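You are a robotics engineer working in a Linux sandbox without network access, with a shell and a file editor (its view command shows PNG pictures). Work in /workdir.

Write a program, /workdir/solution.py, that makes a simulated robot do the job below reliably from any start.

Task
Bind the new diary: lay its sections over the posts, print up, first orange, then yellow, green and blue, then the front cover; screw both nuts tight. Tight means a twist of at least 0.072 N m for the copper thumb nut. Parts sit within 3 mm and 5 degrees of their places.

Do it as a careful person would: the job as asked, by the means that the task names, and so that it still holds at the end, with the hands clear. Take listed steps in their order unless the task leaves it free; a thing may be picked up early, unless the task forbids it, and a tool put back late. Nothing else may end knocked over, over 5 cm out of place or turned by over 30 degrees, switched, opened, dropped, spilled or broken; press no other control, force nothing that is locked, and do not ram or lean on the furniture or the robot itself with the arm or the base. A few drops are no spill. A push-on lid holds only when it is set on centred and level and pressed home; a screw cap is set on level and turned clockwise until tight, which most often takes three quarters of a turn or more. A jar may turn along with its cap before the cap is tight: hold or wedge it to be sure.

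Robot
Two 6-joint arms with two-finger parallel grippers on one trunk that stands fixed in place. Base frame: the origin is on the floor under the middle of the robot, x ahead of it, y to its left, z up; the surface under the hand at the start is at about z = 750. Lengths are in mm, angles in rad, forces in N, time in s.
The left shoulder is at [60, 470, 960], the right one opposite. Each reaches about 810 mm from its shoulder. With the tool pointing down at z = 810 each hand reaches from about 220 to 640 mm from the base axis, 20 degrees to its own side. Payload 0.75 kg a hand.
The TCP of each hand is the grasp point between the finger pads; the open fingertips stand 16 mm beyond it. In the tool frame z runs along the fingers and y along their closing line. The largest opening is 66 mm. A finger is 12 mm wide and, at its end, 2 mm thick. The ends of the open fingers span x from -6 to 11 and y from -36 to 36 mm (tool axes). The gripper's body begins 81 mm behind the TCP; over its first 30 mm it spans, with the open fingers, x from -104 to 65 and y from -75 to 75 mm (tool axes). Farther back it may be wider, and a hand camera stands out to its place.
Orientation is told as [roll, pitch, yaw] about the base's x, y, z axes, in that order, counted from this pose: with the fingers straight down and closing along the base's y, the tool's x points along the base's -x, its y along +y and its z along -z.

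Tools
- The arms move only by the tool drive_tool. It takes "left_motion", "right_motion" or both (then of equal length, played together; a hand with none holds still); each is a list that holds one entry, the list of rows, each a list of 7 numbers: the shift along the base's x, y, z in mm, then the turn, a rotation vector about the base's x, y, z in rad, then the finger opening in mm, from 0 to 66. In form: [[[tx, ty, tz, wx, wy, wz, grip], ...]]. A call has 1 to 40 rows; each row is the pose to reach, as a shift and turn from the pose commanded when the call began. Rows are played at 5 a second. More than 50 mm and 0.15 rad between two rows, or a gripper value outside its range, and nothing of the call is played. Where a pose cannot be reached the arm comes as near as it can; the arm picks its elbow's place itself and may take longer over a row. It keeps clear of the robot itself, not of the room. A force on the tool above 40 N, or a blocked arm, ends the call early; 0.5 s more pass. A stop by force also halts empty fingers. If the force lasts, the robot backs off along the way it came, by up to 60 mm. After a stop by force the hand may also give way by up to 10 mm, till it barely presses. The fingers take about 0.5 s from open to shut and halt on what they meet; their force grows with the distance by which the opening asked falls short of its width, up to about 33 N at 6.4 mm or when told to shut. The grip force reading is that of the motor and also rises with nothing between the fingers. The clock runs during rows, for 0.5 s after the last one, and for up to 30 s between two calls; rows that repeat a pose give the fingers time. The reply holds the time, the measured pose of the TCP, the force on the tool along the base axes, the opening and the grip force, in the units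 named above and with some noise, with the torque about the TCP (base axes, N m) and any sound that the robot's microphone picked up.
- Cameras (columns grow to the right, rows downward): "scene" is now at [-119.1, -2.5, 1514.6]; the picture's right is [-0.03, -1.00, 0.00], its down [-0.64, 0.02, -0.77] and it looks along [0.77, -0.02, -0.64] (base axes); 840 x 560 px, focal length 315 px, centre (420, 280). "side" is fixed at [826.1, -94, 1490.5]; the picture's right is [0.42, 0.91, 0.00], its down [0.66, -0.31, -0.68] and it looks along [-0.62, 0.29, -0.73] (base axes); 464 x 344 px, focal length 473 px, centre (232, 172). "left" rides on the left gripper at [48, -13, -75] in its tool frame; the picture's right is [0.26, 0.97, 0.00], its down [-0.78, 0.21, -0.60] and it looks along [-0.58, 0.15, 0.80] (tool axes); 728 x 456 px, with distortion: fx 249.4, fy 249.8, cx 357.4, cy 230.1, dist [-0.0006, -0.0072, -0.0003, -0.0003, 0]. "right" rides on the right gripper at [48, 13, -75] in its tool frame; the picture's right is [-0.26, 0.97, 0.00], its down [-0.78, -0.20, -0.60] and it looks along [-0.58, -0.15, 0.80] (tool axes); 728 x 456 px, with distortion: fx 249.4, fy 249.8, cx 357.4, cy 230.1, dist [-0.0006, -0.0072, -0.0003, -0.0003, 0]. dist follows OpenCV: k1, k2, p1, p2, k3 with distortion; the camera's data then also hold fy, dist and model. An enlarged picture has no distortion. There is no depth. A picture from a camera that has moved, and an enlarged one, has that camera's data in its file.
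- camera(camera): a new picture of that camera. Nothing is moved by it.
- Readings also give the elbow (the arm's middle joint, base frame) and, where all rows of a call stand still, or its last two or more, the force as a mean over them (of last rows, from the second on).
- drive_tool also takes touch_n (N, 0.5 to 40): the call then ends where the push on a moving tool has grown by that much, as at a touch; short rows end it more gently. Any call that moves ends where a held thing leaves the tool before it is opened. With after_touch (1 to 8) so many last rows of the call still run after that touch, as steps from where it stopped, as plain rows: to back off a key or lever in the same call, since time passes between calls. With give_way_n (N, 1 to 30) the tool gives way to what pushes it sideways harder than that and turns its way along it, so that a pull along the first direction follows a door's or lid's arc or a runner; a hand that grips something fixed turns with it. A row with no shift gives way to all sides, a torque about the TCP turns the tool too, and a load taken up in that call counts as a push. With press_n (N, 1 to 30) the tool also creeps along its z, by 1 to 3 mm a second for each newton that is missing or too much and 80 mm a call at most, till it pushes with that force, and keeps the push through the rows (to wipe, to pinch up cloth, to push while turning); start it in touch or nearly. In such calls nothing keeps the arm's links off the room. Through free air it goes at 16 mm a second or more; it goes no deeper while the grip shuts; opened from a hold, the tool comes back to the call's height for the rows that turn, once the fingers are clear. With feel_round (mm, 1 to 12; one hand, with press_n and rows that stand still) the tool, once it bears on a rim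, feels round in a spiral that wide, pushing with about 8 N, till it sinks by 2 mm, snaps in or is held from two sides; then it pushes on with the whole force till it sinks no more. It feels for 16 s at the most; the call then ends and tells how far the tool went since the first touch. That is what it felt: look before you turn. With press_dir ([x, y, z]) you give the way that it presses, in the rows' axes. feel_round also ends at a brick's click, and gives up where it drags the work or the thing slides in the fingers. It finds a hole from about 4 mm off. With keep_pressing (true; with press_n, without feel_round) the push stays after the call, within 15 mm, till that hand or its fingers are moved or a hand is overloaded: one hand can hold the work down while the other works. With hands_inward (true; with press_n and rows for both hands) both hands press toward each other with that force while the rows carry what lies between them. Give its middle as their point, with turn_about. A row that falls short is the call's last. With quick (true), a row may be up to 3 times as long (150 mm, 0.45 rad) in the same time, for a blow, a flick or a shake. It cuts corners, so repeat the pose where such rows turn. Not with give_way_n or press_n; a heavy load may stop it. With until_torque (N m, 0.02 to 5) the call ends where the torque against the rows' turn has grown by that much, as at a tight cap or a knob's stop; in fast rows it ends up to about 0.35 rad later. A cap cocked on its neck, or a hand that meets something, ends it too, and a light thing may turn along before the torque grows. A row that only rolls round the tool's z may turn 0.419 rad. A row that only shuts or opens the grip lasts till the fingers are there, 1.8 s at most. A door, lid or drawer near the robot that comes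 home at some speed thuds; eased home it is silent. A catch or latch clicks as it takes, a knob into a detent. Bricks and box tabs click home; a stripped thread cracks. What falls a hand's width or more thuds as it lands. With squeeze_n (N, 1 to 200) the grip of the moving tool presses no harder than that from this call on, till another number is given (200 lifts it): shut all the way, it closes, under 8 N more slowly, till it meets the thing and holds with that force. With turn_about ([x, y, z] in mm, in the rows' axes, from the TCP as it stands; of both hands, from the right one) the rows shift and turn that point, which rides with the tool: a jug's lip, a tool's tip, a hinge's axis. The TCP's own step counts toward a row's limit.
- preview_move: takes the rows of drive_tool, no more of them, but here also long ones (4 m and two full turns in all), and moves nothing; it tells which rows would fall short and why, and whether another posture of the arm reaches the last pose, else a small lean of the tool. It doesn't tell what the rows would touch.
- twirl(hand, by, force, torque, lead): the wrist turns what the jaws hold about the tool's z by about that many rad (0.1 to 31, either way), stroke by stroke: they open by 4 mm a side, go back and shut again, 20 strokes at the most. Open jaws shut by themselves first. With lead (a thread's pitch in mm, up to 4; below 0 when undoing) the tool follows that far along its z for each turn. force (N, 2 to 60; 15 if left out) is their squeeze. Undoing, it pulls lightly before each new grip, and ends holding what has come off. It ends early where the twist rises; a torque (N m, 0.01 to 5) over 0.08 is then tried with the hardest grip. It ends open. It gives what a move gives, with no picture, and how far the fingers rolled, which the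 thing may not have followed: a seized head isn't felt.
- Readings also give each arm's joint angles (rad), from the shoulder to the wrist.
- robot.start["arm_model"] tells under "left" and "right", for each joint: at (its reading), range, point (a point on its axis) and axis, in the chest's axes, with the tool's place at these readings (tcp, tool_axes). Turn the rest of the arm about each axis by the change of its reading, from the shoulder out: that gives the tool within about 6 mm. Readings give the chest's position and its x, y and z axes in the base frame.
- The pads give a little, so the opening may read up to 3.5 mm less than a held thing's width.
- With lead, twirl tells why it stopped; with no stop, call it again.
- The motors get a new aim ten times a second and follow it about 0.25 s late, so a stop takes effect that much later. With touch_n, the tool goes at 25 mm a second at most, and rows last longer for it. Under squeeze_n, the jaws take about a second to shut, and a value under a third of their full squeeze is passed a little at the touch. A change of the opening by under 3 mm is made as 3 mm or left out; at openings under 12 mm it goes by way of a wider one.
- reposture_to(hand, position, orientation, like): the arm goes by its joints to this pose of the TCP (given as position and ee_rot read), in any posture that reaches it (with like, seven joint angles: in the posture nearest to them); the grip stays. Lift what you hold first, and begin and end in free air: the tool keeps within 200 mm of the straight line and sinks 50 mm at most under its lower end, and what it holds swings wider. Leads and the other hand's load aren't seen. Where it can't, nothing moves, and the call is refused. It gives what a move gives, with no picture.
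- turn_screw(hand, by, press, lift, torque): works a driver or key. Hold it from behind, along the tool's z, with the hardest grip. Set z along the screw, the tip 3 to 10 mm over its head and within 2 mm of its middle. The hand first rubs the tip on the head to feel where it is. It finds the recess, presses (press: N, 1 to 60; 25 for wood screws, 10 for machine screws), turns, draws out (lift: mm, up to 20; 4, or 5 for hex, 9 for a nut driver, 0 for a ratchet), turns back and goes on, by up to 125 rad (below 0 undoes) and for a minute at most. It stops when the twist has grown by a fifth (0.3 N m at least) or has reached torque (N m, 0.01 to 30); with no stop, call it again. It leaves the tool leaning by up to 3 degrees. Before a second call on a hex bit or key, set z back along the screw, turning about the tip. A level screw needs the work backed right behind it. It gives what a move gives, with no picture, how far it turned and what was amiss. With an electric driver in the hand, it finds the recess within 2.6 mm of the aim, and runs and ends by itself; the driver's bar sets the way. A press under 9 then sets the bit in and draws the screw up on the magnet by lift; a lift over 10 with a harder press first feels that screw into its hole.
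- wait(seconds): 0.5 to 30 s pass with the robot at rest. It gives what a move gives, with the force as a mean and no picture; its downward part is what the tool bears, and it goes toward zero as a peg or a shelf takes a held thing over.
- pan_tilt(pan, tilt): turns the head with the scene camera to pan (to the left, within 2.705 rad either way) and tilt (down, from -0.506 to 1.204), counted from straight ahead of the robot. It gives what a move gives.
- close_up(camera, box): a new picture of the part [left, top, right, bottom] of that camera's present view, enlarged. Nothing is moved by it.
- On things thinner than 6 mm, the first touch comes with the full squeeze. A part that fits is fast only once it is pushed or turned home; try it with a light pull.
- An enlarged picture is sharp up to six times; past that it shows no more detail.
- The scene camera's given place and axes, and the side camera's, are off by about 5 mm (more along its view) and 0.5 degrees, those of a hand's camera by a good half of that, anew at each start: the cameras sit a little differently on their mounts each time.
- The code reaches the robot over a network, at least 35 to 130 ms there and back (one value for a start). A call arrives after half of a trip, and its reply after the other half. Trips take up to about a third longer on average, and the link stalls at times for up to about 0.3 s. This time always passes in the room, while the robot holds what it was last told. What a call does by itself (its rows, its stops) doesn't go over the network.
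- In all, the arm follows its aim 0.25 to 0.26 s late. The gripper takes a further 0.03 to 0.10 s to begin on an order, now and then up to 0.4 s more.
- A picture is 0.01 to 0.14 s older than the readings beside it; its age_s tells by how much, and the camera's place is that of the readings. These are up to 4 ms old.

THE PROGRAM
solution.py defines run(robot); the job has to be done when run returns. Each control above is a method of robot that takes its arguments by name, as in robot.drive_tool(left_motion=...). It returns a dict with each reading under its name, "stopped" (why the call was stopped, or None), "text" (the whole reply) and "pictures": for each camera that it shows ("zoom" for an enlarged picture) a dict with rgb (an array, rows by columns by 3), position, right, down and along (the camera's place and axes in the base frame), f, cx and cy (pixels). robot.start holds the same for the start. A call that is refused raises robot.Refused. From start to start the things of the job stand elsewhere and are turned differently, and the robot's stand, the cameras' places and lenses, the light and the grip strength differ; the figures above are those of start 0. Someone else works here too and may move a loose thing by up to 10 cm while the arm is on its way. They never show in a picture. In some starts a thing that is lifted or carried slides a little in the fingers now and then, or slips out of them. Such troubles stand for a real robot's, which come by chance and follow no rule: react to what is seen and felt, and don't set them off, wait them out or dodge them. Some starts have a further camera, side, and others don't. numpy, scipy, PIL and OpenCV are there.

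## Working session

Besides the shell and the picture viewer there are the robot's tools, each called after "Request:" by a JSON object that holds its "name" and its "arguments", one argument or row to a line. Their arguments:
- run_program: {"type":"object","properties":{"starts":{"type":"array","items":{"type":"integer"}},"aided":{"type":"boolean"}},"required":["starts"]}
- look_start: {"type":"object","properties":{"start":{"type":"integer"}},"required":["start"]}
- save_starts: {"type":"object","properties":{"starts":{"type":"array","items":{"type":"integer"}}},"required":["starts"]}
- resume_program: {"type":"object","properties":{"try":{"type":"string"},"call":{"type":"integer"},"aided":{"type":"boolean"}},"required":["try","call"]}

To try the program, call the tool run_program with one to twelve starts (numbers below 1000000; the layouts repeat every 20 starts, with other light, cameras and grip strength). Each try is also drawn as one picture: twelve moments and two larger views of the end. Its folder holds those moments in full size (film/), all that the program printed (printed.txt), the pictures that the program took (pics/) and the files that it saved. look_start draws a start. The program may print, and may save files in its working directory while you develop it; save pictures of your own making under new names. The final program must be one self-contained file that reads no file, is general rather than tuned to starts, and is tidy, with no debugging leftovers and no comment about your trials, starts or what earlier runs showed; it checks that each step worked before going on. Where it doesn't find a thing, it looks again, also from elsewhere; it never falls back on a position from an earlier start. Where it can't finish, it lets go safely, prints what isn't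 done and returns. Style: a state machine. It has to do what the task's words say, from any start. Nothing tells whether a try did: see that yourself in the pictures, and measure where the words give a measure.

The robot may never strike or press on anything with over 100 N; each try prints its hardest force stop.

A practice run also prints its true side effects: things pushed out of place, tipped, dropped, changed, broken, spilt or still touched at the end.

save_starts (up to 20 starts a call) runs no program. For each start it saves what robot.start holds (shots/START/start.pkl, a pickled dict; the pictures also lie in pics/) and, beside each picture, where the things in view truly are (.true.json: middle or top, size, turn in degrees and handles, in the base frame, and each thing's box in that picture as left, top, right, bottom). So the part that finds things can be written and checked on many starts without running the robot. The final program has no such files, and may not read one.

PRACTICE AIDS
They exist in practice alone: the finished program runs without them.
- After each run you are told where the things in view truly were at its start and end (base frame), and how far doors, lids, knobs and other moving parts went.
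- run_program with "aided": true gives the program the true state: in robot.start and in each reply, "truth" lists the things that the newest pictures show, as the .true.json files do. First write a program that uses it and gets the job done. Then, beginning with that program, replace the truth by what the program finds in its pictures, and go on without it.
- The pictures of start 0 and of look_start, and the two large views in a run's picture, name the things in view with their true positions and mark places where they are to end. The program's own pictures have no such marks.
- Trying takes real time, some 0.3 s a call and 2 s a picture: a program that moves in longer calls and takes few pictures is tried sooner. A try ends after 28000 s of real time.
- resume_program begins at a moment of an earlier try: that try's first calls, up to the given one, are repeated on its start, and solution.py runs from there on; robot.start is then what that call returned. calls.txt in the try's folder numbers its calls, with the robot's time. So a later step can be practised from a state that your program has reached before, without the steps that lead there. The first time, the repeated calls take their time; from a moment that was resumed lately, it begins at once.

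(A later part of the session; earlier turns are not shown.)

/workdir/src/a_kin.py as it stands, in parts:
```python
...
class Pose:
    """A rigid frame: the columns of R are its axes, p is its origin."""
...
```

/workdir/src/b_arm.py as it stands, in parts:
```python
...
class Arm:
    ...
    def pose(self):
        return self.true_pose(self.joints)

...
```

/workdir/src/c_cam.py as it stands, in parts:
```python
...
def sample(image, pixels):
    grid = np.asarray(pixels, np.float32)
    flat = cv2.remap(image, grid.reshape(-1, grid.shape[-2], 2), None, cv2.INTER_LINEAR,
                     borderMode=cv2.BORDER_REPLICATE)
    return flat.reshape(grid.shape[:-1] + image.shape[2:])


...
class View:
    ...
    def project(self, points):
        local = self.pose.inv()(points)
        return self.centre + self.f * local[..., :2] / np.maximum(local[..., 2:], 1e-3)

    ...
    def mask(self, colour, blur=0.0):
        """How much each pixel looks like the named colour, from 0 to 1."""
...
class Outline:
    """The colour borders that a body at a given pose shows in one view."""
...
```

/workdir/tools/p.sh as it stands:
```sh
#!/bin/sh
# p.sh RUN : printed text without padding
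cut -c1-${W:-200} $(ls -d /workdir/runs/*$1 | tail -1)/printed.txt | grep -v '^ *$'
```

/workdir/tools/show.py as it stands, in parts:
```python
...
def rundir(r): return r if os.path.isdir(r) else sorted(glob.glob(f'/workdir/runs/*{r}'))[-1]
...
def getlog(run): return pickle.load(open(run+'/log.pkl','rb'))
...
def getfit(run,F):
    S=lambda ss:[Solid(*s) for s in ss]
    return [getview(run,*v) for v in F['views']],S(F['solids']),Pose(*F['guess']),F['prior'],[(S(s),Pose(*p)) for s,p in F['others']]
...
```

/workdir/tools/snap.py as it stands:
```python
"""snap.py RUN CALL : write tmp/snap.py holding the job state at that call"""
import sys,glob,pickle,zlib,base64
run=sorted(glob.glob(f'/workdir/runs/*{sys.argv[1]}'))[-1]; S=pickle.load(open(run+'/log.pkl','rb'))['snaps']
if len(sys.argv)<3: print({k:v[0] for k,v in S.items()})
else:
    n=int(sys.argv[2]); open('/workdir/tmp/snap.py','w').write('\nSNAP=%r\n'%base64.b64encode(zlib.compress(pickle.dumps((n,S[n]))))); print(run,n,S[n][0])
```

```bash
cd /workdir && tools/p.sh 026_start25 | sed -n 1,400p | cut -c1-190 | awk 'NR<45 || NR>215'
```

```text
== [0] survey t=0
   fit0 find_cradle [9] q0.94 n146 d [2.  1.8 0.1] [ 0.  -0.1  0.3]
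   fit1 find_cradle [9] q0.94 n146 d [ 2.  -3.2  0.1] [ 0.  -0.1  5.3]
   [9] cradle [457.  -33.2 803. ] 0.3 ([455.0, -47.0, 816.0], -90.0, 0, [800.0, 832.0])
== [9] calibrate t=10
   fit2 calibrate [10] q0.98 n442 d [-0.4  0.   0.5] [ 0.3 -0.1  0.1]
   fit3 calibrate [12] q0.96 n287 d [ 4.3 -9.7  1. ] [ 2.5 -1.7 -2.1]
   fit4 calibrate [14] q0.88 n346 d [ 2.2 -7.4  2.4] [ 2.2 -1.8 -1.8]
   fit5 calibrate [16] q0.81 n341 d [-4.1 -7.1 -9.5] [ 2.5 -1.3 -3.4]
   fit6 calibrate [18] q0.81 n267 d [ 2.8  1.2 -6.1] [ 2.  -1.2 -1.7]
   fit7 calibrate [20] q0.85 n381 d [ -7.2 -11.3  -9.4] [ 2.1 -1.5 -3.5]
   fit8 calibrate [22] q0.99 n331 d [ -4.4 -10.   -4.8] [ 2.2 -1.5 -3. ]
   fit9 calibrate [24] q0.93 n316 d [-11.   -8.3 -10.4] [ 1.3 -1.5 -3.4]
   fit10 calibrate [26] q0.96 n303 d [ -5.8 -12.4  -5.3] [ 2.2 -1.6 -3.2]
   fit11 calibrate [29] q0.99 n271 d [ -2.4 -23.8  -4.8] [-1.2  1.9 -0.6]
   fit12 calibrate [31] q0.90 n331 d [ -6.3 -24.4  -7.6] [-1.3  2.2 -0.7]
   fit13 calibrate [33] q0.94 n376 d [ -5.  -16.2  -1.7] [0.7 1.5 0.1]
   fit14 calibrate [35] q0.99 n282 d [-13.8 -17.5  -2.5] [-0.7  2.4  1. ]
   fit15 calibrate [37] q0.87 n363 d [ -4.5 -17.8  -5.3] [-0.1  1.7 -0.3]
   fit16 calibrate [39] q0.86 n306 d [ -4.8 -14.8  -3.5] [-0.3  1.5 -0.2]
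   fit17 calibrate [41] q0.92 n302 d [-4.9 -9.3  5.8] [1.6 0.9 0.2]
   fit18 calibrate [43] q0.98 n297 d [ -1.9 -13.5  -0.9] [-0.3  1.3 -0.2]
   [44] adjust [457.82 -44.46 802.13] [0.3 0.8 2.3 1.3 0.7 2.  0.9 0.9 1.1 0.4 0.7 0.8 1.  0.9 0.5 0.6 0.8] [[-1.0, -0.5, 0.0, 0.3, 2.1, -0.9, 1.4], [0.8, 0.3, 0.0, -0.2, -1.6, -1.3, 1.2]]
== [44] choose t=108
== [44] fetch t=108
   fit19 find_sorter [45] q0.82 n286 d [-2.6  2.8  0.2] [-0.   0.   0.1]
   fit20 find_sorter [45] q0.63 n223 d [-2.6  0.9  0.1] [-0.   0.   0.1]
   fit21 find_sorter [45] q0.82 n285 d [27.1 12.7  0.3] [-0.   0.  -7.9]
   fit22 fetch [46] q0.84 n879 d [-0.6 -0.1  1. ] [ 0.  0. -0.]
   fit23 fetch [46] q0.97 n196 d [0.1 0.  0.1] [ 0. -0. -0.]
   fit24 fetch [49] q0.68 n105 d [0.  0.3 0.1] [0.3 0.  0.3]
   [50] settle left miss 1.31 calls 0
   [52] settle left miss 0.28 calls 1
   [53] grasp left 3.9 28.5
== [55] hand_over t=132
   fit25 hand_over [57] q0.97 n287 d [-0.9 -0.5  0.9] [-0.2  0.5  0.1]
   fit26 hand_over [60] q0.72 n184 d [ 0.8 -0.2 -0.1] [ 0.  -0.4 -0.2]
   [61] settle right miss 1.72 calls 0
   [63] settle right miss 0.94 calls 1
   [64] grasp right 3.9 28.4
== [66] thread t=157
   fit27 sight_part [70, 71] q0.82 n498 d [-0.3 -0.   0.2] [ 0.1 -0.  -0. ]
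   fit28 sight_part [70] q0.95 n273 d [ 0.2 -0.  -0.1] [ 0.1 -0.1 -0. ]
   fit29 sight_part [71] q0.69 n223 d [-0.   0.1  0.3] [ 0.1  0.  -0. ]
   fit127 find_sorter [269] q0.85 n77 d [-2.7 -1.9  0. ] [-0.   0.  -0.1]
   fit128 find_sorter [269] q0.57 n45 d [-2.7 -2.7 -0. ] [0. 0. 0.]
   fit129 find_sorter [269] q0.50 n43 d [ 7.5 -0.6  0. ] [-0.  0. -4.]
   fit130 fetch [270] q0.78 n206 d [ 0.   0.2 -0.1] [-0.   0.2  0. ]
   fit131 fetch [270] q0.79 n99 d [0.1 0.1 0.1] [ 0.1 -0.  -0. ]
   fit132 fetch [273] q0.41 n39 d [ 0.  -0.5 -0. ] [0.3 0.  0. ]
   fit133 fetch [273] q0.43 n47 d [0.2 0.5 0.9] [0.3 0.1 0.8]
   [274] settle left miss 1.64 calls 0
   [277] settle left miss 0.87 calls 2
   [278] grasp left 1.8 28.8
== [280] hand_over t=542
   fit134 hand_over [282] q0.96 n214 d [-0.4  1.8  0.8] [ 2.   0.1 -0.3]
   fit135 hand_over [285] q0.69 n98 d [ 1.2 -0.3 -0.1] [ 0.  -0.2  0.1]
   [287] settle right miss 1.16 calls 1
   [289] settle right miss 0.93 calls 1
   [290] grasp right 1.8 28.8
== [292] thread t=567
   fit136 sight_part [296, 297] q0.73 n337 d [-0.1 -0.   0.1] [ 0.1 -0.  -0. ]
   fit137 sight_part [296] q0.89 n198 d [ 0.2 -0.  -0.1] [ 0.1 -0.1 -0. ]
   fit138 sight_part [297] q0.57 n134 d [-0.3  0.1  0.2] [ 0. -0. -0.]
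   fit139 sight_part [296, 297] q0.66 n229 d [-3.4  2.4 -0.6] [0.3 0.1 1.9]
   [297] holes [-7.2  0.2 13.8 -7.3  3.3 13.1] [-3.8  0.4  2.2] gap 1.8 cradle [457.6 -44.5 802.1] ([449.0, -45.0, 849.0], -88.0, 4, [844.0, 855.0])
   [298] settle right miss 0.63 calls 0
   fit140 sight_part [299, 300] q0.74 n347 d [ 0.1 -0.  -0. ] [ 0.1 -0.   0. ]
   fit141 sight_part [299] q0.93 n210 d [ 0.2  0.  -0.2] [ 0.1 -0.1 -0. ]
   fit142 sight_part [300] q0.53 n128 d [-0.3  0.1  0.2] [ 0. -0. -0.]
   fit143 sight_part [299, 300] q0.64 n225 d [-0.  -0.3 -0.5] [-0.  -0.2  0.1]
   [300] holes [-0.1 -0.9  4.3 -0.1 -0.8  4.2] [-3.8  0.1  0.1] gap 1.8 cradle [457.7 -44.5 802.1] ([455.0, -48.0, 840.0], -90.0, 4, [835.0, 846.0])
   [302] settle right miss 0.39 calls 1
   [304] settle right miss 4.08 calls 2
   fit144 sight_part [305, 306] q0.73 n352 d [ 0.  -0.   0.4] [ 0.  -0.1  0. ]
   fit145 sight_part [305] q0.93 n212 d [ 0.5 -0.  -0.2] [ 0.  -0.1 -0. ]
   fit146 sight_part [306] q0.51 n128 d [-0.1 -0.1  0.3] [ 0. -0. -0.]
   fit147 sight_part [305, 306] q0.60 n211 d [-0.1  0.2  0.3] [-0.   0.2 -0. ]
   [306] holes [-0.   1.2 -0.6 -0.   1.1 -1. ] [-3.9  0.3 -0.1] gap 1.8 cradle [457.7 -44.5 802.1] ([455.0, -46.0, 835.0], -90.0, 4, [830.0, 841.0])
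   fit148 sight_part [308, 309] q0.70 n327 d [-0.1  0.   0.4] [ 0.1 -0.1  0. ]
   fit149 sight_part [308] q0.88 n196 d [ 0.4  0.1 -0.2] [ 0.  -0.1 -0. ]
   fit150 sight_part [309] q0.54 n128 d [-0.  -0.1  0.3] [ 0. -0. -0.]
   fit151 sight_part [308, 309] q0.65 n226 d [-0.1 -0.1  0.3] [-0.  -0.1 -0. ]
   [309] holes [-0.3  1.   8.3 -0.3  0.8  7.3] [-4.4  0.7 -0.1] gap 1.8 cradle [457.5 -44.5 802.1] ([455.0, -46.0, 844.0], -90.0, 5, [837.0, 851.0])
   [311] settle right miss 0.67 calls 1
   fit152 sight_part [312, 313] q0.72 n340 d [ 0.2  0.  -0.1] [ 0.2 -0.1 -0. ]
   fit153 sight_part [312] q0.92 n209 d [ 0.1 -0.  -0.2] [ 0.1 -0.1 -0. ]
   fit154 sight_part [313] q0.52 n125 d [-0.   0.1  0.1] [ 0. -0. -0.]
   fit155 sight_part [312, 313] q0.62 n217 d [ 0.  -0.2 -0. ] [0.2 0.  0. ]
   [313] holes [-0.6 -1.1  4.1 -0.6 -0.4  4.3] [-3.9 -0.1  0.5] gap 1.8 cradle [457.7 -44.5 802.1] ([455.0, -48.0, 840.0], -90.0, 4, [835.0, 846.0])
   [324] settle right miss 1.83 calls 10
   [326] settle right miss 3.72 calls 2
   fit156 sight_part [327, 328] q0.69 n336 d [ 0.1  0.  -0.1] [0. 0. 0.]
   fit157 sight_part [327] q0.93 n210 d [ 0.3 -0.1 -0.3] [ 0.  -0.1  0. ]
   fit158 sight_part [328] q0.53 n134 d [-0.5  0.2  0.1] [ 0. -0. -0.]
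   fit159 sight_part [327, 328] q0.61 n217 d [0.2 0.3 0. ] [ 0.  -0.1 -0. ]
   [328] holes [ 0.6  0.4 -1.2  0.6  0.2 -1.3] [-3.6  0.1 -0.1] gap 1.8 cradle [457.8 -44.4 802.1] ([455.0, -46.0, 835.0], -90.0, 4, [829.0, 840.0])
   fit160 sight_part [330, 331] q0.71 n330 d [-0.1  0.   0. ] [ 0.  -0.1 -0. ]
   fit161 sight_part [330] q0.89 n200 d [ 0.3 -0.  -0.3] [ 0.  -0.1  0. ]
   fit162 sight_part [331] q0.55 n130 d [-0.4  0.1  0.1] [ 0. -0. -0.]
   fit163 sight_part [330, 331] q0.63 n219 d [-0.3 -0.1  0.1] [-0.2  0.1 -0. ]
   [331] holes [-0.5  0.6  5.9 -0.5  0.5  5.3] [-4.6  0.4 -0. ] gap 1.8 cradle [457.8 -44.4 802.1] ([455.0, -46.0, 842.0], -90.0, 5, [835.0, 849.0])
   [334] settle right miss 0.43 calls 2
   fit164 sight_part [335, 336] q0.73 n344 d [ 0.  -0.1 -0.2] [ 0.1 -0.  -0. ]
   fit165 sight_part [335] q0.92 n210 d [ 0.1 -0.  -0.3] [ 0.1 -0.1 -0. ]
   fit166 sight_part [336] q0.54 n135 d [-0.4  0.2  0. ] [ 0. -0. -0.]
   fit167 sight_part [335, 336] q0.52 n184 d [ 0.3 -0.1 -0.1] [ 0.1 -0.1  0.1]
   fit168 sight_part [335, 336] q0.53 n185 d [ 0.3 -0.1 -0.1] [ 0.1 -0.1  0.1]
   [336] holes [ 1.6 -0.2  3.6  1.6 -0.3  3.6] [-4. -0. -0.] gap 1.8 cradle [457.8 -44.5 802.1] ([457.0, -47.0, 840.0], -90.0, 4, [834.0, 845.0])
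   [347] settle right miss 0.59 calls 10
   [349] settle right miss 3.00 calls 2
   fit169 sight_part [350, 351] q0.72 n346 d [ 0.3  0.1 -0.3] [ 0.1 -0.   0. ]
   fit170 sight_part [350] q0.94 n216 d [ 0.1 -0.  -0.4] [ 0.1 -0.1 -0. ]
   fit171 sight_part [351] q0.50 n127 d [-0.4  0.2 -0. ] [ 0. -0. -0.]
   fit172 sight_part [350, 351] q0.60 n214 d [0.1 0.2 0.1] [ 0.   0.1 -0.1]
   [351] holes [-0.4  0.5 -2.3 -0.4  0.6 -2.3] [-4.2  0.   0.1] gap 1.8 cradle [458.1 -44.4 802.1] ([455.0, -46.0, 834.0], -90.0, 4, [828.0, 840.0])
== [351] lower t=630
== [356] check_part t=641
   fit173 sight_part [357, 358] q0.73 n363 d [-0.3 -0.  -0. ] [ 0.1 -0.  -0. ]
   fit174 sight_part [357] q0.94 n217 d [ 0.3 -0.  -0.3] [ 0.1 -0.1  0. ]
   fit175 sight_part [358] q0.54 n143 d [-0.2  0.1  0.1] [ 0. -0. -0.]
   fit176 sight_part [357, 358] q0.64 n252 d [-0.9  0.9  0.1] [-0.4 -0.2  0.2]
   [358] holes [-0.8  0.7 -9.3 -0.8  1.1 -9.1] [-0.4 -0.1  0.2] gap 12.0 cradle [457.8 -44.4 802.1] ([455.0, -47.0, 825.0], -90.0, 1, [823.0, 828.0])
== [358] choose t=641
== [358] slide_cradle t=641
   fit177 find_cradle [361] q0.86 n68 d [ 0.1 -0.  -0. ] [ 0.  -0.  -0.1]
   fit178 find_cradle [361] q0.66 n50 d [22.8  0.5  0.1] [ 0.  -0.   0.1]
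   fit179 find_cradle [361] q0.38 n30 d [18.9  5.6  0. ] [ 0.  -0.  -5.7]
   [361] cradle [457.9 -44.5 802.1] 0.1 ([456.0, -46.0, 816.0], -90.0, 0, [800.0, 832.0])
   [363] settle right miss 1.67 calls 0
   [365] grasp right 27.8 29.1
   fit180 find_cradle [372] q0.32 n33 d [-34.1  -6.1  -0.2] [ 0.  -0.  -0.9]
   fit181 find_cradle [372] q0.58 n29 d [23.6 -1.1  0.1] [ 0.   0.  -0.2]
   fit182 find_cradle [372] q0.22 n22 d [-12.7  -2.8  -0.1] [-0.   0.   4.7]
   [372] cradle [423.6 -81.1 802.1] -0.2 ([421.0, -83.0, 816.0], -90.0, 0, [800.0, 832.0])
== [372] choose t=687
== [372] find_nut t=687
   fit183 nuts_in [373] q1.00 n13 d [1.9 0.6 0. ] [-0.  0. -0.]
   fit184 nuts_in [373] q0.94 n15 d [1.9 1.1 0. ] [-0.  0. -0.]
== [373] pick_nut t=687
   [373] plan left [350.3 288.9 766.7] [ 0.  0. -1.] [344.1  34.3 766.6] nuts [[350.0, 289.0, 749.0], [573.0, 221.0, 749.0]]
   fit185 sight_nut [376] q0.68 n32 d [ 1.3 -1.4  0. ] [0. 0. 0.]
   [376] nut at [351.6 287.4 749.2] [([348.0, 286.0, 755.0], 15.0, 0), ([570.0, 218.0, 755.0], 26.0, 0)]
   [382] settle left miss 0.57 calls 5
   [383] grasp left 18.7 29.2
== [385] pass_nut t=708
   [395] settle left miss 0.80 calls 8
== [398] pick_nut t=730
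   [398] plan right [343.5  34.3 766.6] [ 0.  0. -1.] None nuts [[343.0, 34.0, 749.0], [573.0, 221.0, 749.0]]
   fit186 sight_nut [402] q0.60 n28 d [-2.1  1.5  0. ] [-0. -0.  0.]
   [402] nut at [341.4  35.8 749.1] [([340.0, 35.0, 755.0], -86.0, 0), ([570.0, 218.0, 755.0], 26.0, 0)]
   [413] settle right miss 1.84 calls 10
   [414] grasp right 18.7 28.6
== [416] set_nut t=761
   fit187 set_nut [420] q0.71 n12 d [ 0.2 -0.3 -0. ] [0. 0. 0.]
   fit188 set_nut [420] q0.49 n25 d [ 2. -0. -0.] [0. 0. 0.]
   [420] in hand [-2.68  0.   18.87] [-0.66  0.03 18.93]
   [428] settle right miss 0.60 calls 7
   [431] settle right miss 5.37 calls 3
   [431] seat [ 1.67  1.56 -0.14] [-10.6 -11.    3.2]
   [443] settle right miss 1.37 calls 10
   [446] settle right miss 4.42 calls 3
   [446] seat [ 0.88  0.24 -0.67] [-14.  -12.9   2.1]
   [458] settle right miss 1.81 calls 10
   [461] settle right miss 4.73 calls 3
   [461] seat [ 0.4   0.33 -0.3 ] [-12.6 -13.1   3.5]
   [473] settle right miss 1.00 calls 10
   [476] settle right miss 4.11 calls 3
   [476] seat [ 2.25 -0.01 -1.55] [8.9 8.5 7.1]
== [476] tighten t=829
   [477] stroke 4.72 0.75 [2.56 2.74 5.25] 18.5 0.11
   [485] settle right miss 1.90 calls 7
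   fit189 sight_nut [487] q0.54 n25 d [ 3.5  1.6 -0. ] [-0. -0. -0.]
   [487] nut at [467.5 -37.4 828.8] [([468.0, -40.0, 838.0], -36.0, 1), ([570.0, 218.0, 755.0], 26.0, 0)]
   [497] settle right miss 16.33 calls 10
TIGHTEN: the right hand does not hold the nut
== [499] recover t=865
RECOVER: drive_tool was refused: row 1 steps farther than a row can; nothing moved
== [503] recover t=870
RECOVER: drive_tool was refused: row 1 steps farther than a row can; nothing moved
== [504] recover t=870
RECOVER: drive_tool was refused: row 1 steps farther than a row can; nothing moved
== [505] recover t=870
RECOVER: drive_tool was refused: row 1 steps farther than a row can; nothing moved
== [506] recover t=870
RECOVER: drive_tool was refused: row 1 steps farther than a row can; nothing moved
== [507] recover t=870
RECOVER: drive_tool was refused: row 1 steps farther than a row can; nothing moved
== [508] recover t=870
RECOVER: drive_tool was refused: row 1 steps farther than a row can; nothing moved
== [509] recover t=870
RECOVER: drive_tool was refused: row 1 steps farther than a row can; nothing moved
== [510] recover t=870
RECOVER: drive_tool was refused: row 1 steps farther than a row can; nothing moved
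== [511] recover t=870
RECOVER: drive_tool was refused: row 1 steps farther than a row can; nothing moved
== [512] recover t=870
RECOVER: drive_tool was refused: row 1 steps farther than a row can; nothing moved
== [513] recover t=870
RECOVER: drive_tool was refused: row 1 steps farther than a row can; nothing moved
== [514] finish t=870
Not done: the near nut is not on its post; the far nut is not tight.
```

```bash
cd /workdir && cat tools/show.py tools/calib.py tools/common.py tools/pics.py; python3 tools/snap.py 026_start25; python3 tools/snap.py 026_start31
```

```text
"""show.py RUN fit-indices... : overlay logged fits (env REFIT=1 refits; W,H,COLS set the sheet)"""
import sys,os; sys.path.insert(0,'/workdir/tools')
from common import *
for f in ['a_kin','b_arm','c_cam','d_shapes','e_rig']: exec(open(f'/workdir/src/{f}.py').read())
def rundir(r): return r if os.path.isdir(r) else sorted(glob.glob(f'/workdir/runs/*{r}'))[-1]
import functools
@functools.lru_cache(4)
def getlog(run): return pickle.load(open(run+'/log.pkl','rb'))
def picfile(run,n):
    ns=[v[0] for v in getlog(run)['views']]; fs=sorted(glob.glob(run+'/pics/*_zoom.png'),key=lambda f:int(os.path.basename(f).split('_')[0]))
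    return fs[len(fs)-len(ns)+ns.index(n)]
def getview(run,n,pose=None,cast=None):
    if pose is None: pose,cast=[(v[2],v[3]) for v in getlog(run)['views'] if v[0]==n][0]
    pic=loadpic(picfile(run,n)); e=[v for v in getlog(run)['views'] if v[0]==n][0]
    v=View(pic,cast,e[5]/pic['f'] if len(e)>5 else 1.0); v.pose=Pose(*pose); return v
def getfit(run,F):
    S=lambda ss:[Solid(*s) for s in ss]
    return [getview(run,*v) for v in F['views']],S(F['solids']),Pose(*F['guess']),F['prior'],[(S(s),Pose(*p)) for s,p in F['others']]
if __name__=='__main__':
    run=rundir(sys.argv[1]); log=pickle.load(open(run+'/log.pkl','rb')); ims=[];lab=[]
    for i in sys.argv[2:]:
        if i[0]=='p': ims.append(loadpic(picfile(run,int(i[1:])))['rgb']); lab.append(i); continue
        F=log['fits'][int(i)]; vs,S,g,pr,oth=getfit(run,F); pose=Pose(*F['pose'])
        if os.environ.get('REFIT'):
            f=Fit(vs,S,g,pr,oth,*F['a'],**F['k']); pose=f.pose; print(i,f.quality,f.support,g.step_to(pose))
        for v in vs: ims.append(draw(v,S,pose,oth,Outline=Outline,crop=not os.environ.get('FULL'))); lab.append(f"{i} {F['who']} {F['q']:.2f}")
    e=os.environ.get; sheet(ims,int(e('COLS',min(3,len(ims)))),int(e('W',500)),int(e('H',380)),labels=lab)
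import sys; sys.path.insert(0,'/workdir/tools')
from show import *
class Rb: pass
def sightings_of(r):
    run=rundir(r); log=getlog(run); S=log['snaps']; n=[k for k,v in S.items() if v[0]=='calibrate'][0]; st=S[n][1]
    rb=Rb(); rb.start=dict(start(int(r.split('start')[1])%20)); rb.start['arm_model']=S[n][2]
    rig=Rig(rb)
    for a,d in zip(rig.arms,st[2:]): a.given_mount=a.mount=Pose(*d['given_mount'][1:])
    sights=[]
    for F in log['fits']:
        if F['who']!='calibrate' or F['solids'][0][1]=='black': continue
        vs,So,g,pr,oth=getfit(run,F); f=Fit.__new__(Fit); f.views,f.solids,f.others,f.spacing,f.guess,f.stiffness=vs,So,oth,5.0,g,np.linalg.inv(pr)
        _,f.pose,f.quality,f.support,f.covariance=f.refine(Pose(*F['pose'])); num=F['views'][0][0]
        side=[v[1] for v in log['views'] if v[0]==num][0]; arm=side and getattr(rig,side)
        if arm:
            q=[m[4] for m in log['moves'] if m[0]<num and m[1]==side][-1]
            vs[0].joints=arm.kin.inverse(vs[0].pose@arm.given_mount.inv(),q,-0.1)
        else: vs[0].given_pose=vs[0].pose
        if f.quality>0.45: sights.append((arm,vs[0],f))
    return rig,Pose(*st[0]['cradle'][1:]),sights,log
def finger_tips(gap):
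    tip = [(15.8, (-0.7, 9.4), (0, 1.2)), (-20, (-7.2, 19.1), (0, 8.0))]
    root = [(-19, (-25, 25), (-1, 30)), (-50, (-25, 25), (-1, 30))]
    return [Solid([(x, side * (gap / 2 + y), z) for z, xs, ys in levels for x in xs for y in ys], "black", levels is tip) for side in (-1, 1) for levels in (tip, root)]
import json,glob,pickle,sys
import numpy as np
np.set_printoptions(precision=2,suppress=True,linewidth=170)
def truth(s):
    T={'nuts':[]}
    for f in sorted(glob.glob(f'/workdir/shots/{s}/pics/*.true.json')):
        for t in json.load(open(f))['things']:
            if 'nut' in t['name']:
                if t['centre'] not in T['nuts']: T['nuts'].append(t['centre'])
            else: T[t['name']]=t
    return T
def start(s): return pickle.load(open(f'/workdir/shots/{s}/start.pkl','rb'))
def loadpic(f):
    from PIL import Image
    d=json.load(open(f[:-4]+'.json')); d={k:(np.array(v) if isinstance(v,list) else v) for k,v in d.items()}
    d['rgb']=np.array(Image.open(f).convert('RGB')); return d
def draw(view,solids,pose,others=(),k=2,img=None,crop=True,spacing=5.0,Outline=None):
    import cv2
    o=Outline(view,solids,pose,others,spacing)
    off,cl=o.measure(pose,2.5)
    im=cv2.resize(view.rgb,None,fx=k,fy=k,interpolation=cv2.INTER_CUBIC) if img is None else img
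    u=view.project(pose(o.points))
    for p,d,c in zip(u,off,cl):
        col=(0,255,0) if c>0.3 and abs(d)<1 else (255,0,255) if c>0.3 else (255,0,0)
        cv2.circle(im,tuple(np.round(((p+.5)*k-.5)*16).astype(int)),20,col,-1,cv2.LINE_AA,4)
    if crop and len(u):
        a=np.maximum((u.min(0)-25)*k,0).astype(int); b=((u.max(0)+25)*k).astype(int); im=im[a[1]:b[1],a[0]:b[0]]
    return im
def sheet(ims,cols,w,h,out='/workdir/tmp/m.png',labels=None):
    import cv2
    rows=(len(ims)+cols-1)//cols; M=np.zeros((rows*h,cols*w,3),np.uint8)
    for i,im in enumerate(ims):
        k=min(w/im.shape[1],h/im.shape[0]); im=cv2.resize(im,(int(im.shape[1]*k),int(im.shape[0]*k)),interpolation=cv2.INTER_AREA if k<1 else cv2.INTER_CUBIC)
        y,x=i//cols*h,i%cols*w; M[y:y+im.shape[0],x:x+im.shape[1]]=im
        if labels: cv2.putText(M,str(labels[i]),(x+2,y+12),0,0.42,(255,0,255),1,cv2.LINE_AA)
    cv2.imwrite(out,M[:,:,::-1])
"""pics.py RUN [first [last]] : all enlarged views of a run"""
import sys; sys.path.insert(0,'/workdir/tools')
from show import *
run=rundir(sys.argv[1]); a=int(sys.argv[2]) if len(sys.argv)>2 else 0; b=int(sys.argv[3]) if len(sys.argv)>3 else 1e9
ns=[v[0] for v in getlog(run)['views'] if a<=v[0]<=b]; e=os.environ.get
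sheet([loadpic(picfile(run,n))['rgb'] for n in ns],int(e('COLS',3)),int(e('W',420)),int(e('H',270)),labels=ns)
{0: 'survey', 9: 'calibrate', 44: 'fetch', 55: 'hand_over', 66: 'thread', 90: 'lower', 95: 'check_part', 97: 'fetch', 113: 'hand_over', 128: 'thread', 165: 'lower', 170: 'check_part', 172: 'fetch', 185: 'hand_over', 196: 'thread', 212: 'lower', 217: 'check_part', 219: 'fetch', 232: 'hand_over', 244: 'thread', 259: 'lower', 264: 'check_part', 266: 'fetch', 280: 'hand_over', 292: 'thread', 351: 'lower', 356: 'check_part', 358: 'slide_cradle', 372: 'find_nut', 373: 'pick_nut', 385: 'pass_nut', 398: 'pick_nut', 416: 'set_nut', 476: 'tighten', 499: 'recover', 503: 'recover', 504: 'recover', 505: 'recover', 506: 'recover', 507: 'recover', 508: 'recover', 509: 'recover', 510: 'recover', 511: 'recover', 512: 'recover', 513: 'recover', 514: 'finish'}
{0: 'survey', 9: 'calibrate', 45: 'fetch', 56: 'hand_over', 74: 'thread', 99: 'lower', 104: 'check_part', 106: 'fetch', 125: 'hand_over', 139: 'thread', 157: 'lower', 162: 'check_part', 164: 'fetch', 182: 'hand_over', 193: 'thread', 221: 'lower', 226: 'check_part', 228: 'fetch', 240: 'hand_over', 254: 'thread', 276: 'lower', 281: 'check_part', 283: 'recover', 290: 'fetch', 309: 'recover', 312: 'fetch', 323: 'recover', 326: 'fetch', 337: 'recover', 340: 'fetch', 345: 'recover', 348: 'fetch', 367: 'recover', 370: 'fetch', 375: 'recover', 378: 'fetch', 397: 'recover', 400: 'fetch', 419: 'recover', 422: 'fetch', 441: 'recover', 444: 'fetch', 463: 'recover', 466: 'fetch', 471: 'recover', 474: 'fetch', 479: 'finish'}
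```

```bash
cd /workdir && ls runs/026_start25 | head; tools/p.sh 026_start31 | grep -n -E "sight_part \[[0-9]+, [0-9]+\].*n[3-9][0-9][0-9] |find_cradle|holes" | cut -c1-150 | sed -n '1,6p;30,60p'
```

```text
calls.txt
film
film.png
log.pkl
pics
printed.txt
solution.py
2:   fit0 find_cradle [9] q0.80 n162 d [-0.4 -0.5 -0.4] [0.  0.2 0.3]
3:   fit1 find_cradle [9] q0.80 n163 d [ 4.6 -0.5 -0.4] [0.  0.2 5.3]
42:   fit27 sight_part [78, 79] q0.51 n310 d [-0.2 -0.5  0. ] [-0.1  0.1  0. ]
45:   fit30 sight_part [78, 79] q0.93 n374 d [-0.1 -0.9  0. ] [-0.2 -0.2 -0.7]
46:   [79] holes [-2.5 -1.8 13.7 -2.5 -2.5 13.3] [-4.1  0.3 -0.5] gap 4.0 cradle [ 300.7 -150.4  801.4] ([302.0, -147.0, 850.0], -91.0, 5, [843.0, 857
48:   fit31 sight_part [88, 89] q0.51 n313 d [-0.1  0.4  0.1] [-0.1  0.2 -0. ]
154:   [211] holes [-1.   0.6 10.4 -1.   1.2  9.6] [-4.5  0.5  0.5] gap 4.0 cradle [ 300.7 -150.3  801.4] ([304.0, -144.0, 847.0], -90.0, 4, [840.0, 8
159:   fit98 sight_part [213, 214] q0.92 n469 d [-0.3  0.1  0.1] [-0.  0.  0.]
160:   [214] holes [-1.1 -0.1  3.6 -1.1  0.4  3.9] [-4.4 -0.2  0.3] gap 4.0 cradle [ 300.6 -150.3  801.4] ([304.0, -144.0, 841.0], -90.0, 4, [835.0, 8
167:   fit103 sight_part [220, 221] q0.92 n480 d [ 0.4 -0.3 -0.2] [-0.  -0.  -0.1]
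168:   [221] holes [-0.4  0.6 -3.6 -0.4  0.5 -3.9] [-4.6  0.2 -0.1] gap 4.0 cradle [ 300.7 -150.2  801.4] ([304.0, -144.0, 834.0], -90.0, 4, [827.0, 8
174:   fit107 sight_part [227, 228] q0.83 n410 d [-0.4 -0.5  0.4] [-0.2 -0.2  0.1]
175:   [228] holes [ -0.4  -0.7 -18.9  -0.4  -0.6 -18.6] [-0.2 -0.2  0. ] gap 12.2 cradle [ 300.7 -150.1  801.4] ([305.0, -145.0, 815.0], -90.0, 0, [8
197:   fit119 sight_part [258, 259] q0.85 n426 d [-1.6 -3.5  0.7] [-0.4 -0.2 -0.4]
198:   [259] holes [ 1.1 -5.1 13.1  1.1 -6.3 12.8] [-4.5  0.3 -0.9] gap 4.0 cradle [ 300.6 -149.7  801.4] ([305.0, -150.0, 850.0], -91.0, 5, [843.0, 8
204:   fit124 sight_part [262, 263] q0.85 n434 d [ 0.4 -0.6 -0.4] [-0.1  0.   0.1]
205:   [263] holes [-0.1  0.7  3.4 -0.1  0.8  3.4] [-4.1  0.   0. ] gap 4.0 cradle [ 300.8 -150.3  801.4] ([305.0, -144.0, 840.0], -90.0, 4, [833.0, 8
212:   fit129 sight_part [275, 276] q0.84 n436 d [-0.4  0.7  0.6] [0.2 0.1 0. ]
213:   [276] holes [-0.3  5.9 -2.7 -0.3  6.2 -3.3] [-4.   0.4  0.3] gap 4.0 cradle [ 300.7 -155.6  801.4] ([305.0, -145.0, 833.0], -90.0, 4, [826.0, 8
219:   fit133 sight_part [282, 283] q0.81 n464 d [-0.5  4.7  0.8] [0.5 0.1 0. ]
220:   [283] holes [ -0.3   4.8 -12.7  -0.3   4.6 -12.9] [ 0.5  0.1 -0.2] gap 11.8 cradle [ 300.6 -155.6  801.4] ([305.0, -146.0, 820.0], -90.0, 0, [8
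223:   fit134 find_cradle [290] q0.51 n55 d [-0.3  1.8  0. ] [-0.  0. -0.]
224:   fit135 find_cradle [290] q0.50 n43 d [10.2 -6.6  0.1] [-0.  -0.  -0.4]
225:   fit136 find_cradle [290] q0.40 n39 d [15.1 -3.8  0.1] [-0.  -0.   4.7]
258:   fit164 find_cradle [312] q0.54 n49 d [-0. -3.  0.] [-0.   0.  -0.1]
259:   fit165 find_cradle [312] q0.48 n42 d [10.2 -6.7  0.1] [-0.  -0.  -0.3]
260:   fit166 find_cradle [312] q0.42 n42 d [10.2 -3.6  0. ] [-0.  -0.   4.7]
283:   fit184 find_cradle [326] q0.51 n55 d [-0.   3.1  0. ] [-0.  -0.   0.1]
284:   fit185 find_cradle [326] q0.47 n41 d [10.2 -6.7  0.1] [-0.  -0.  -0.3]
285:   fit186 find_cradle [326] q0.40 n40 d [15.1 -3.6  0.1] [-0.  -0.   4.8]
308:   fit204 find_cradle [340] q0.55 n49 d [-0.1 -3.1  0. ] [-0. -0. -0.]
309:   fit205 find_cradle [340] q0.46 n40 d [10.2 -6.7  0.1] [-0.  -0.  -0.2]
310:   fit206 find_cradle [340] q0.44 n44 d [15.1 -3.5  0.1] [-0.  -0.   4.7]
324:   fit215 find_cradle [348] q0.51 n56 d [0.1 3.  0. ] [-0. -0.  0.]
325:   fit216 find_cradle [348] q0.45 n39 d [10.3 -6.6  0.1] [-0.  -0.  -0.3]
326:   fit217 find_cradle [348] q0.42 n42 d [10.1 -3.7  0. ] [-0.   0.   4.8]
359:   fit245 find_cradle [370] q0.56 n50 d [-0. -3.  0.] [-0.  -0.  -0.2]
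```

View /workdir/runs/026_start25/film.png

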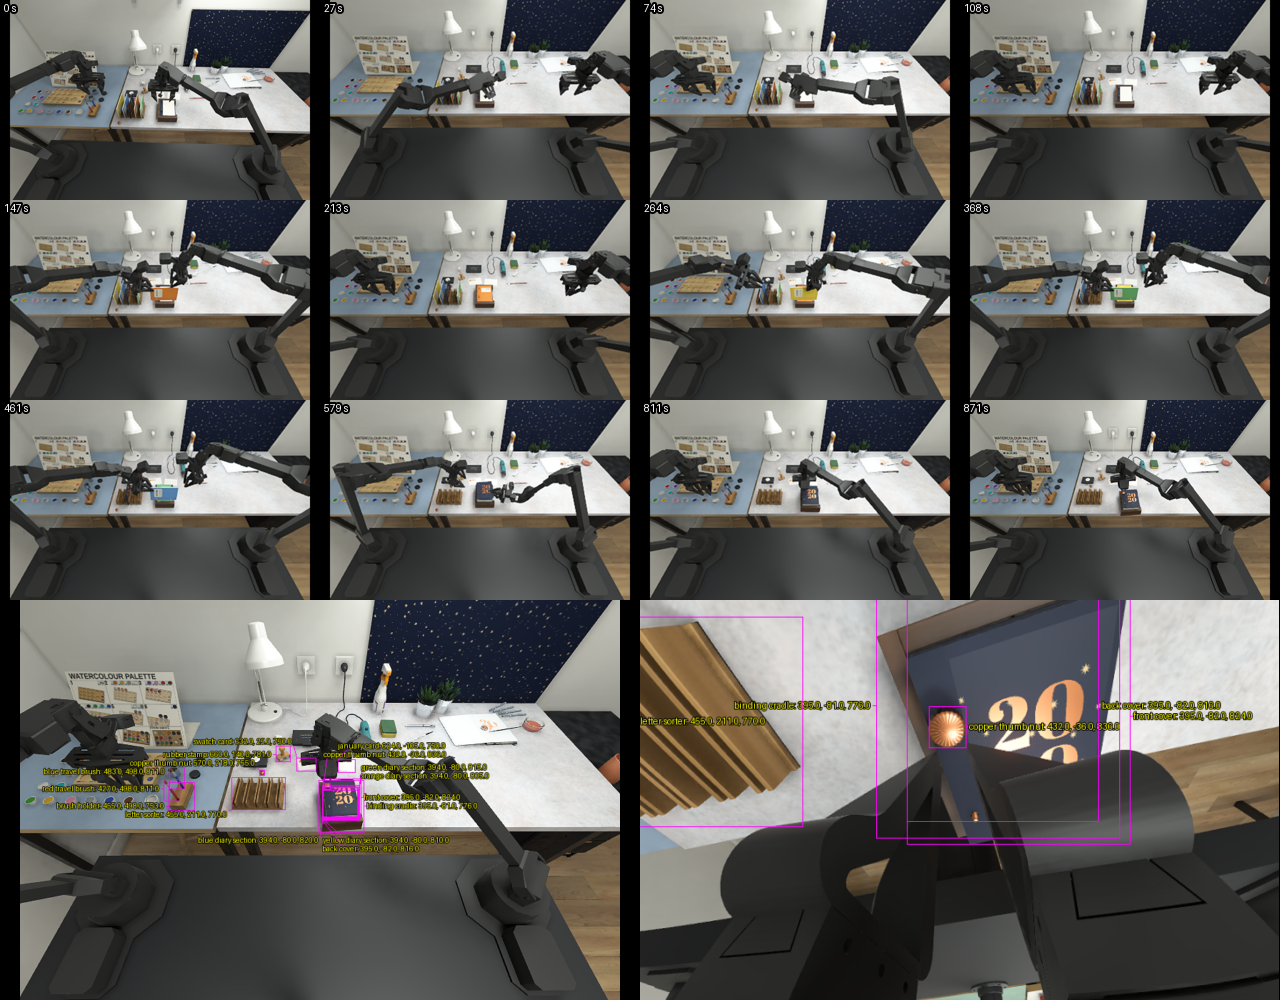

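```bash
cd /workdir && COLS=2 W=720 H=470 python3 tools/show.py 026_start31 27 125
```

```text
(no output)
```

View /workdir/tmp/m.png

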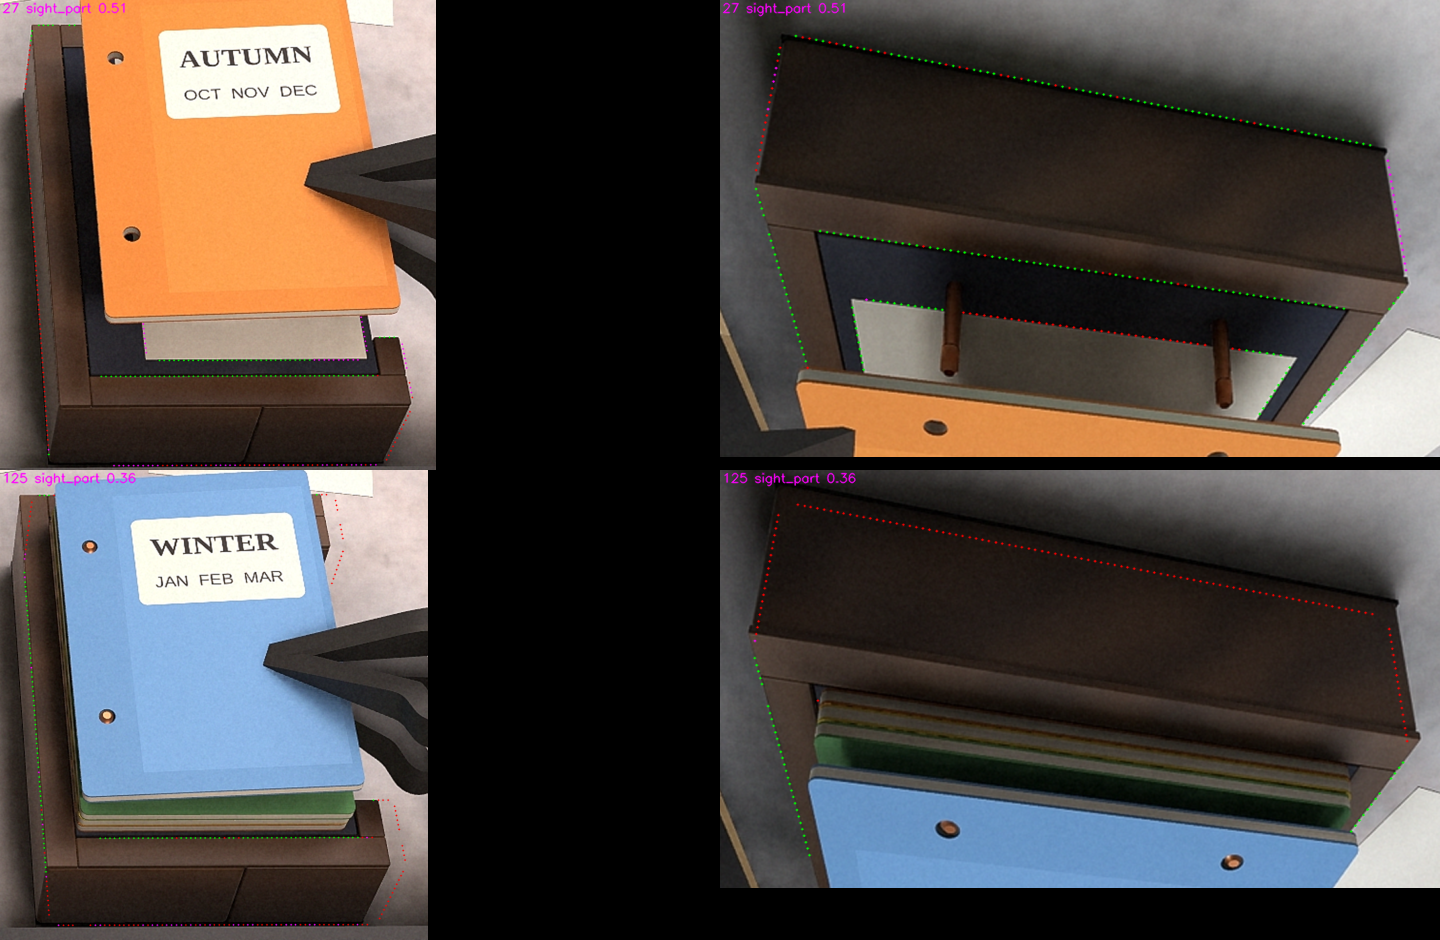

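```bash
cd /workdir && cat > tmp/c1.py <<'E'
import sys; sys.path.insert(0,'/workdir/tools')
from show import *
for r,i in (('026_start31',27),('026_start31',120),('026_start25',27),('026_start25',140)):
    run=rundir(r); F=getlog(run)['fits'][i]; vs,S,g,pr,oth=getfit(run,F); pose=Pose(*F['pose'])
    for v,(n,_,cast) in zip(vs,F['views']):
        o=Outline(v,S,pose,oth,5); u=v.project(pose(o.points)); print(r,n,'cast',cast)
        key=[ (round(p[2]/53) if abs(p[2]/53-round(p[2]/53))<.01 else 9, 'x%d'%p[0] if min(abs(abs(p[0])-88.4),abs(abs(p[0])-76.6))<.01 else 'y%d'%p[1]) for p in o.points]
        for k in sorted(set(key)):
            m=np.array([x==k for x in key])&(o.colours=='brown')
            if m.sum()<12: continue
            f=lambda s:' '.join('%6.2f'%np.median(sample(c,(u+s*o.normals)[m])) for c in (v.hue,v.chroma,v.value,v.mask('brown')))
            print('  %-14s%3d in'%(k,m.sum()),f(3),'| out',f(-3))
E
python3 tmp/c1.py
```

```text
026_start31 78 cast [1.09 0.99 0.92]
  (-1, 'x-88')   55 in  27.60   0.21   0.05   0.48 | out 219.52   0.07   0.33   0.00
  (-1, 'y67')    73 in  26.13   0.12   0.26   0.00 | out  46.59   0.14   0.13   0.00
  (0, 'x-76')    58 in  23.35   0.45   0.27   1.00 | out 234.51   0.16   0.17   0.00
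  (9, 'x-88')    12 in  25.54   0.15   0.19   0.26 | out 280.40   0.03   0.33   0.00
  (9, 'x88')     13 in  19.07   0.07   0.40   0.00 | out 228.45   0.06   0.68   0.00
026_start31 79 cast [0.97 1.   1.04]
  (-1, 'y67')    85 in  28.30   0.47   0.04   0.99 | out  47.19   0.19   0.12   0.10
  (0, 'x-88')    26 in  23.39   0.34   0.29   1.00 | out  23.03   0.06   0.30   0.00
  (0, 'x88')     23 in  22.08   0.31   0.44   1.00 | out  19.63   0.06   0.75   0.00
  (0, 'y55')     77 in  23.75   0.53   0.17   1.00 | out 255.63   0.10   0.07   0.00
  (9, 'x-88')    19 in  25.35   0.27   0.14   0.94 | out  35.45   0.09   0.22   0.00
  (9, 'x88')     17 in  22.67   0.22   0.26   0.59 | out  22.87   0.04   0.63   0.00
026_start31 262 cast [1.09 0.99 0.92]
  (-1, 'x-88')   63 in  35.96   0.17   0.06   0.17 | out 218.39   0.07   0.33   0.00
  (-1, 'y67')    73 in  20.70   0.12   0.25   0.00 | out  28.05   0.13   0.14   0.01
  (0, 'x-76')    59 in  23.91   0.38   0.25   1.00 | out 250.19   0.13   0.11   0.00
  (0, 'y-64')    18 in  18.06   0.28   0.29   0.93 | out 235.32   0.04   0.72   0.00
  (9, 'x-88')    13 in  19.75   0.21   0.17   0.52 | out 270.77   0.02   0.32   0.00
  (9, 'x88')     13 in  17.69   0.08   0.39   0.00 | out 222.15   0.06   0.67   0.00
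026_start31 263 cast [0.97 1.   1.04]
  (-1, 'y67')    87 in  23.96   0.45   0.05   1.00 | out  31.60   0.19   0.13   0.36
  (0, 'x-88')    27 in  23.81   0.32   0.31   1.00 | out  25.69   0.05   0.32   0.00
  (0, 'x88')     17 in  21.44   0.28   0.41   1.00 | out  17.73   0.06   0.74   0.00
  (0, 'y55')     79 in  26.24   0.52   0.09   1.00 | out  27.42   0.40   0.17   1.00
  (9, 'x-88')    20 in  22.33   0.25   0.15   0.86 | out  28.41   0.08   0.21   0.00
  (9, 'x88')     18 in  20.11   0.24   0.26   0.73 | out  20.59   0.04   0.64   0.00
026_start25 70 cast [1.01 1.01 0.98]
  (-1, 'x-88')   58 in  23.81   0.32   0.17   1.00 | out 230.97   0.02   0.44   0.00
  (0, 'x-76')    53 in  24.87   0.46   0.28   1.00 | out 228.53   0.20   0.19   0.00
  (0, 'y-64')    14 in  23.72   0.34   0.38   1.00 | out 224.58   0.02   0.85   0.00
  (0, 'y67')     62 in  23.84   0.38   0.28   1.00 | out  64.57   0.10   0.17   0.00
  (9, 'x-88')    26 in  22.16   0.34   0.22   1.00 | out 150.52   0.02   0.47   0.00
026_start25 71 cast [0.96 1.   1.04]
  (-1, 'y67')    86 in  32.51   0.37   0.05   1.00 | out  54.43   0.13   0.12   0.00
  (0, 'x-88')    24 in  23.56   0.32   0.31   1.00 | out  31.90   0.03   0.66   0.00
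  (0, 'x88')     22 in  24.49   0.29   0.44   1.00 | out  23.42   0.04   0.75   0.00
  (0, 'y55')     78 in  24.83   0.49   0.17   1.00 | out 228.92   0.14   0.08   0.00
  (9, 'x-88')    20 in  24.61   0.24   0.21   0.77 | out  30.48   0.06   0.57   0.00
  (9, 'x88')     18 in  26.91   0.20   0.25   0.48 | out  38.18   0.02   0.62   0.00
026_start25 299 cast [1.01 1.01 0.98]
  (-1, 'x-88')   58 in  23.17   0.30   0.18   0.99 | out 234.92   0.02   0.48   0.00
  (0, 'x-76')    53 in  25.93   0.44   0.25   1.00 | out 229.03   0.16   0.16   0.00
  (0, 'y-64')    14 in  23.46   0.32   0.37   1.00 | out 217.01   0.02   0.84   0.00
  (0, 'y67')     62 in  24.47   0.34   0.26   1.00 | out  33.93   0.08   0.18   0.00
  (9, 'x-88')    26 in  22.14   0.34   0.22   1.00 | out 189.43   0.02   0.47   0.00
026_start25 300 cast [0.96 1.   1.04]
  (-1, 'y67')    89 in  26.23   0.38   0.06   1.00 | out  35.71   0.13   0.15   0.00
  (0, 'x-88')    21 in  24.29   0.31   0.34   1.00 | out  28.58   0.04   0.75   0.00
  (0, 'x88')     12 in  24.97   0.26   0.44   0.98 | out  22.67   0.03   0.79   0.00
  (0, 'y55')     80 in  27.31   0.51   0.11   1.00 | out  31.79   0.28   0.27   0.93
  (9, 'x-88')    20 in  22.52   0.29   0.22   1.00 | out  29.31   0.06   0.62   0.00
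  (9, 'x88')     19 in  24.05   0.14   0.38   0.11 | out  33.01   0.02   0.69   0.00
```

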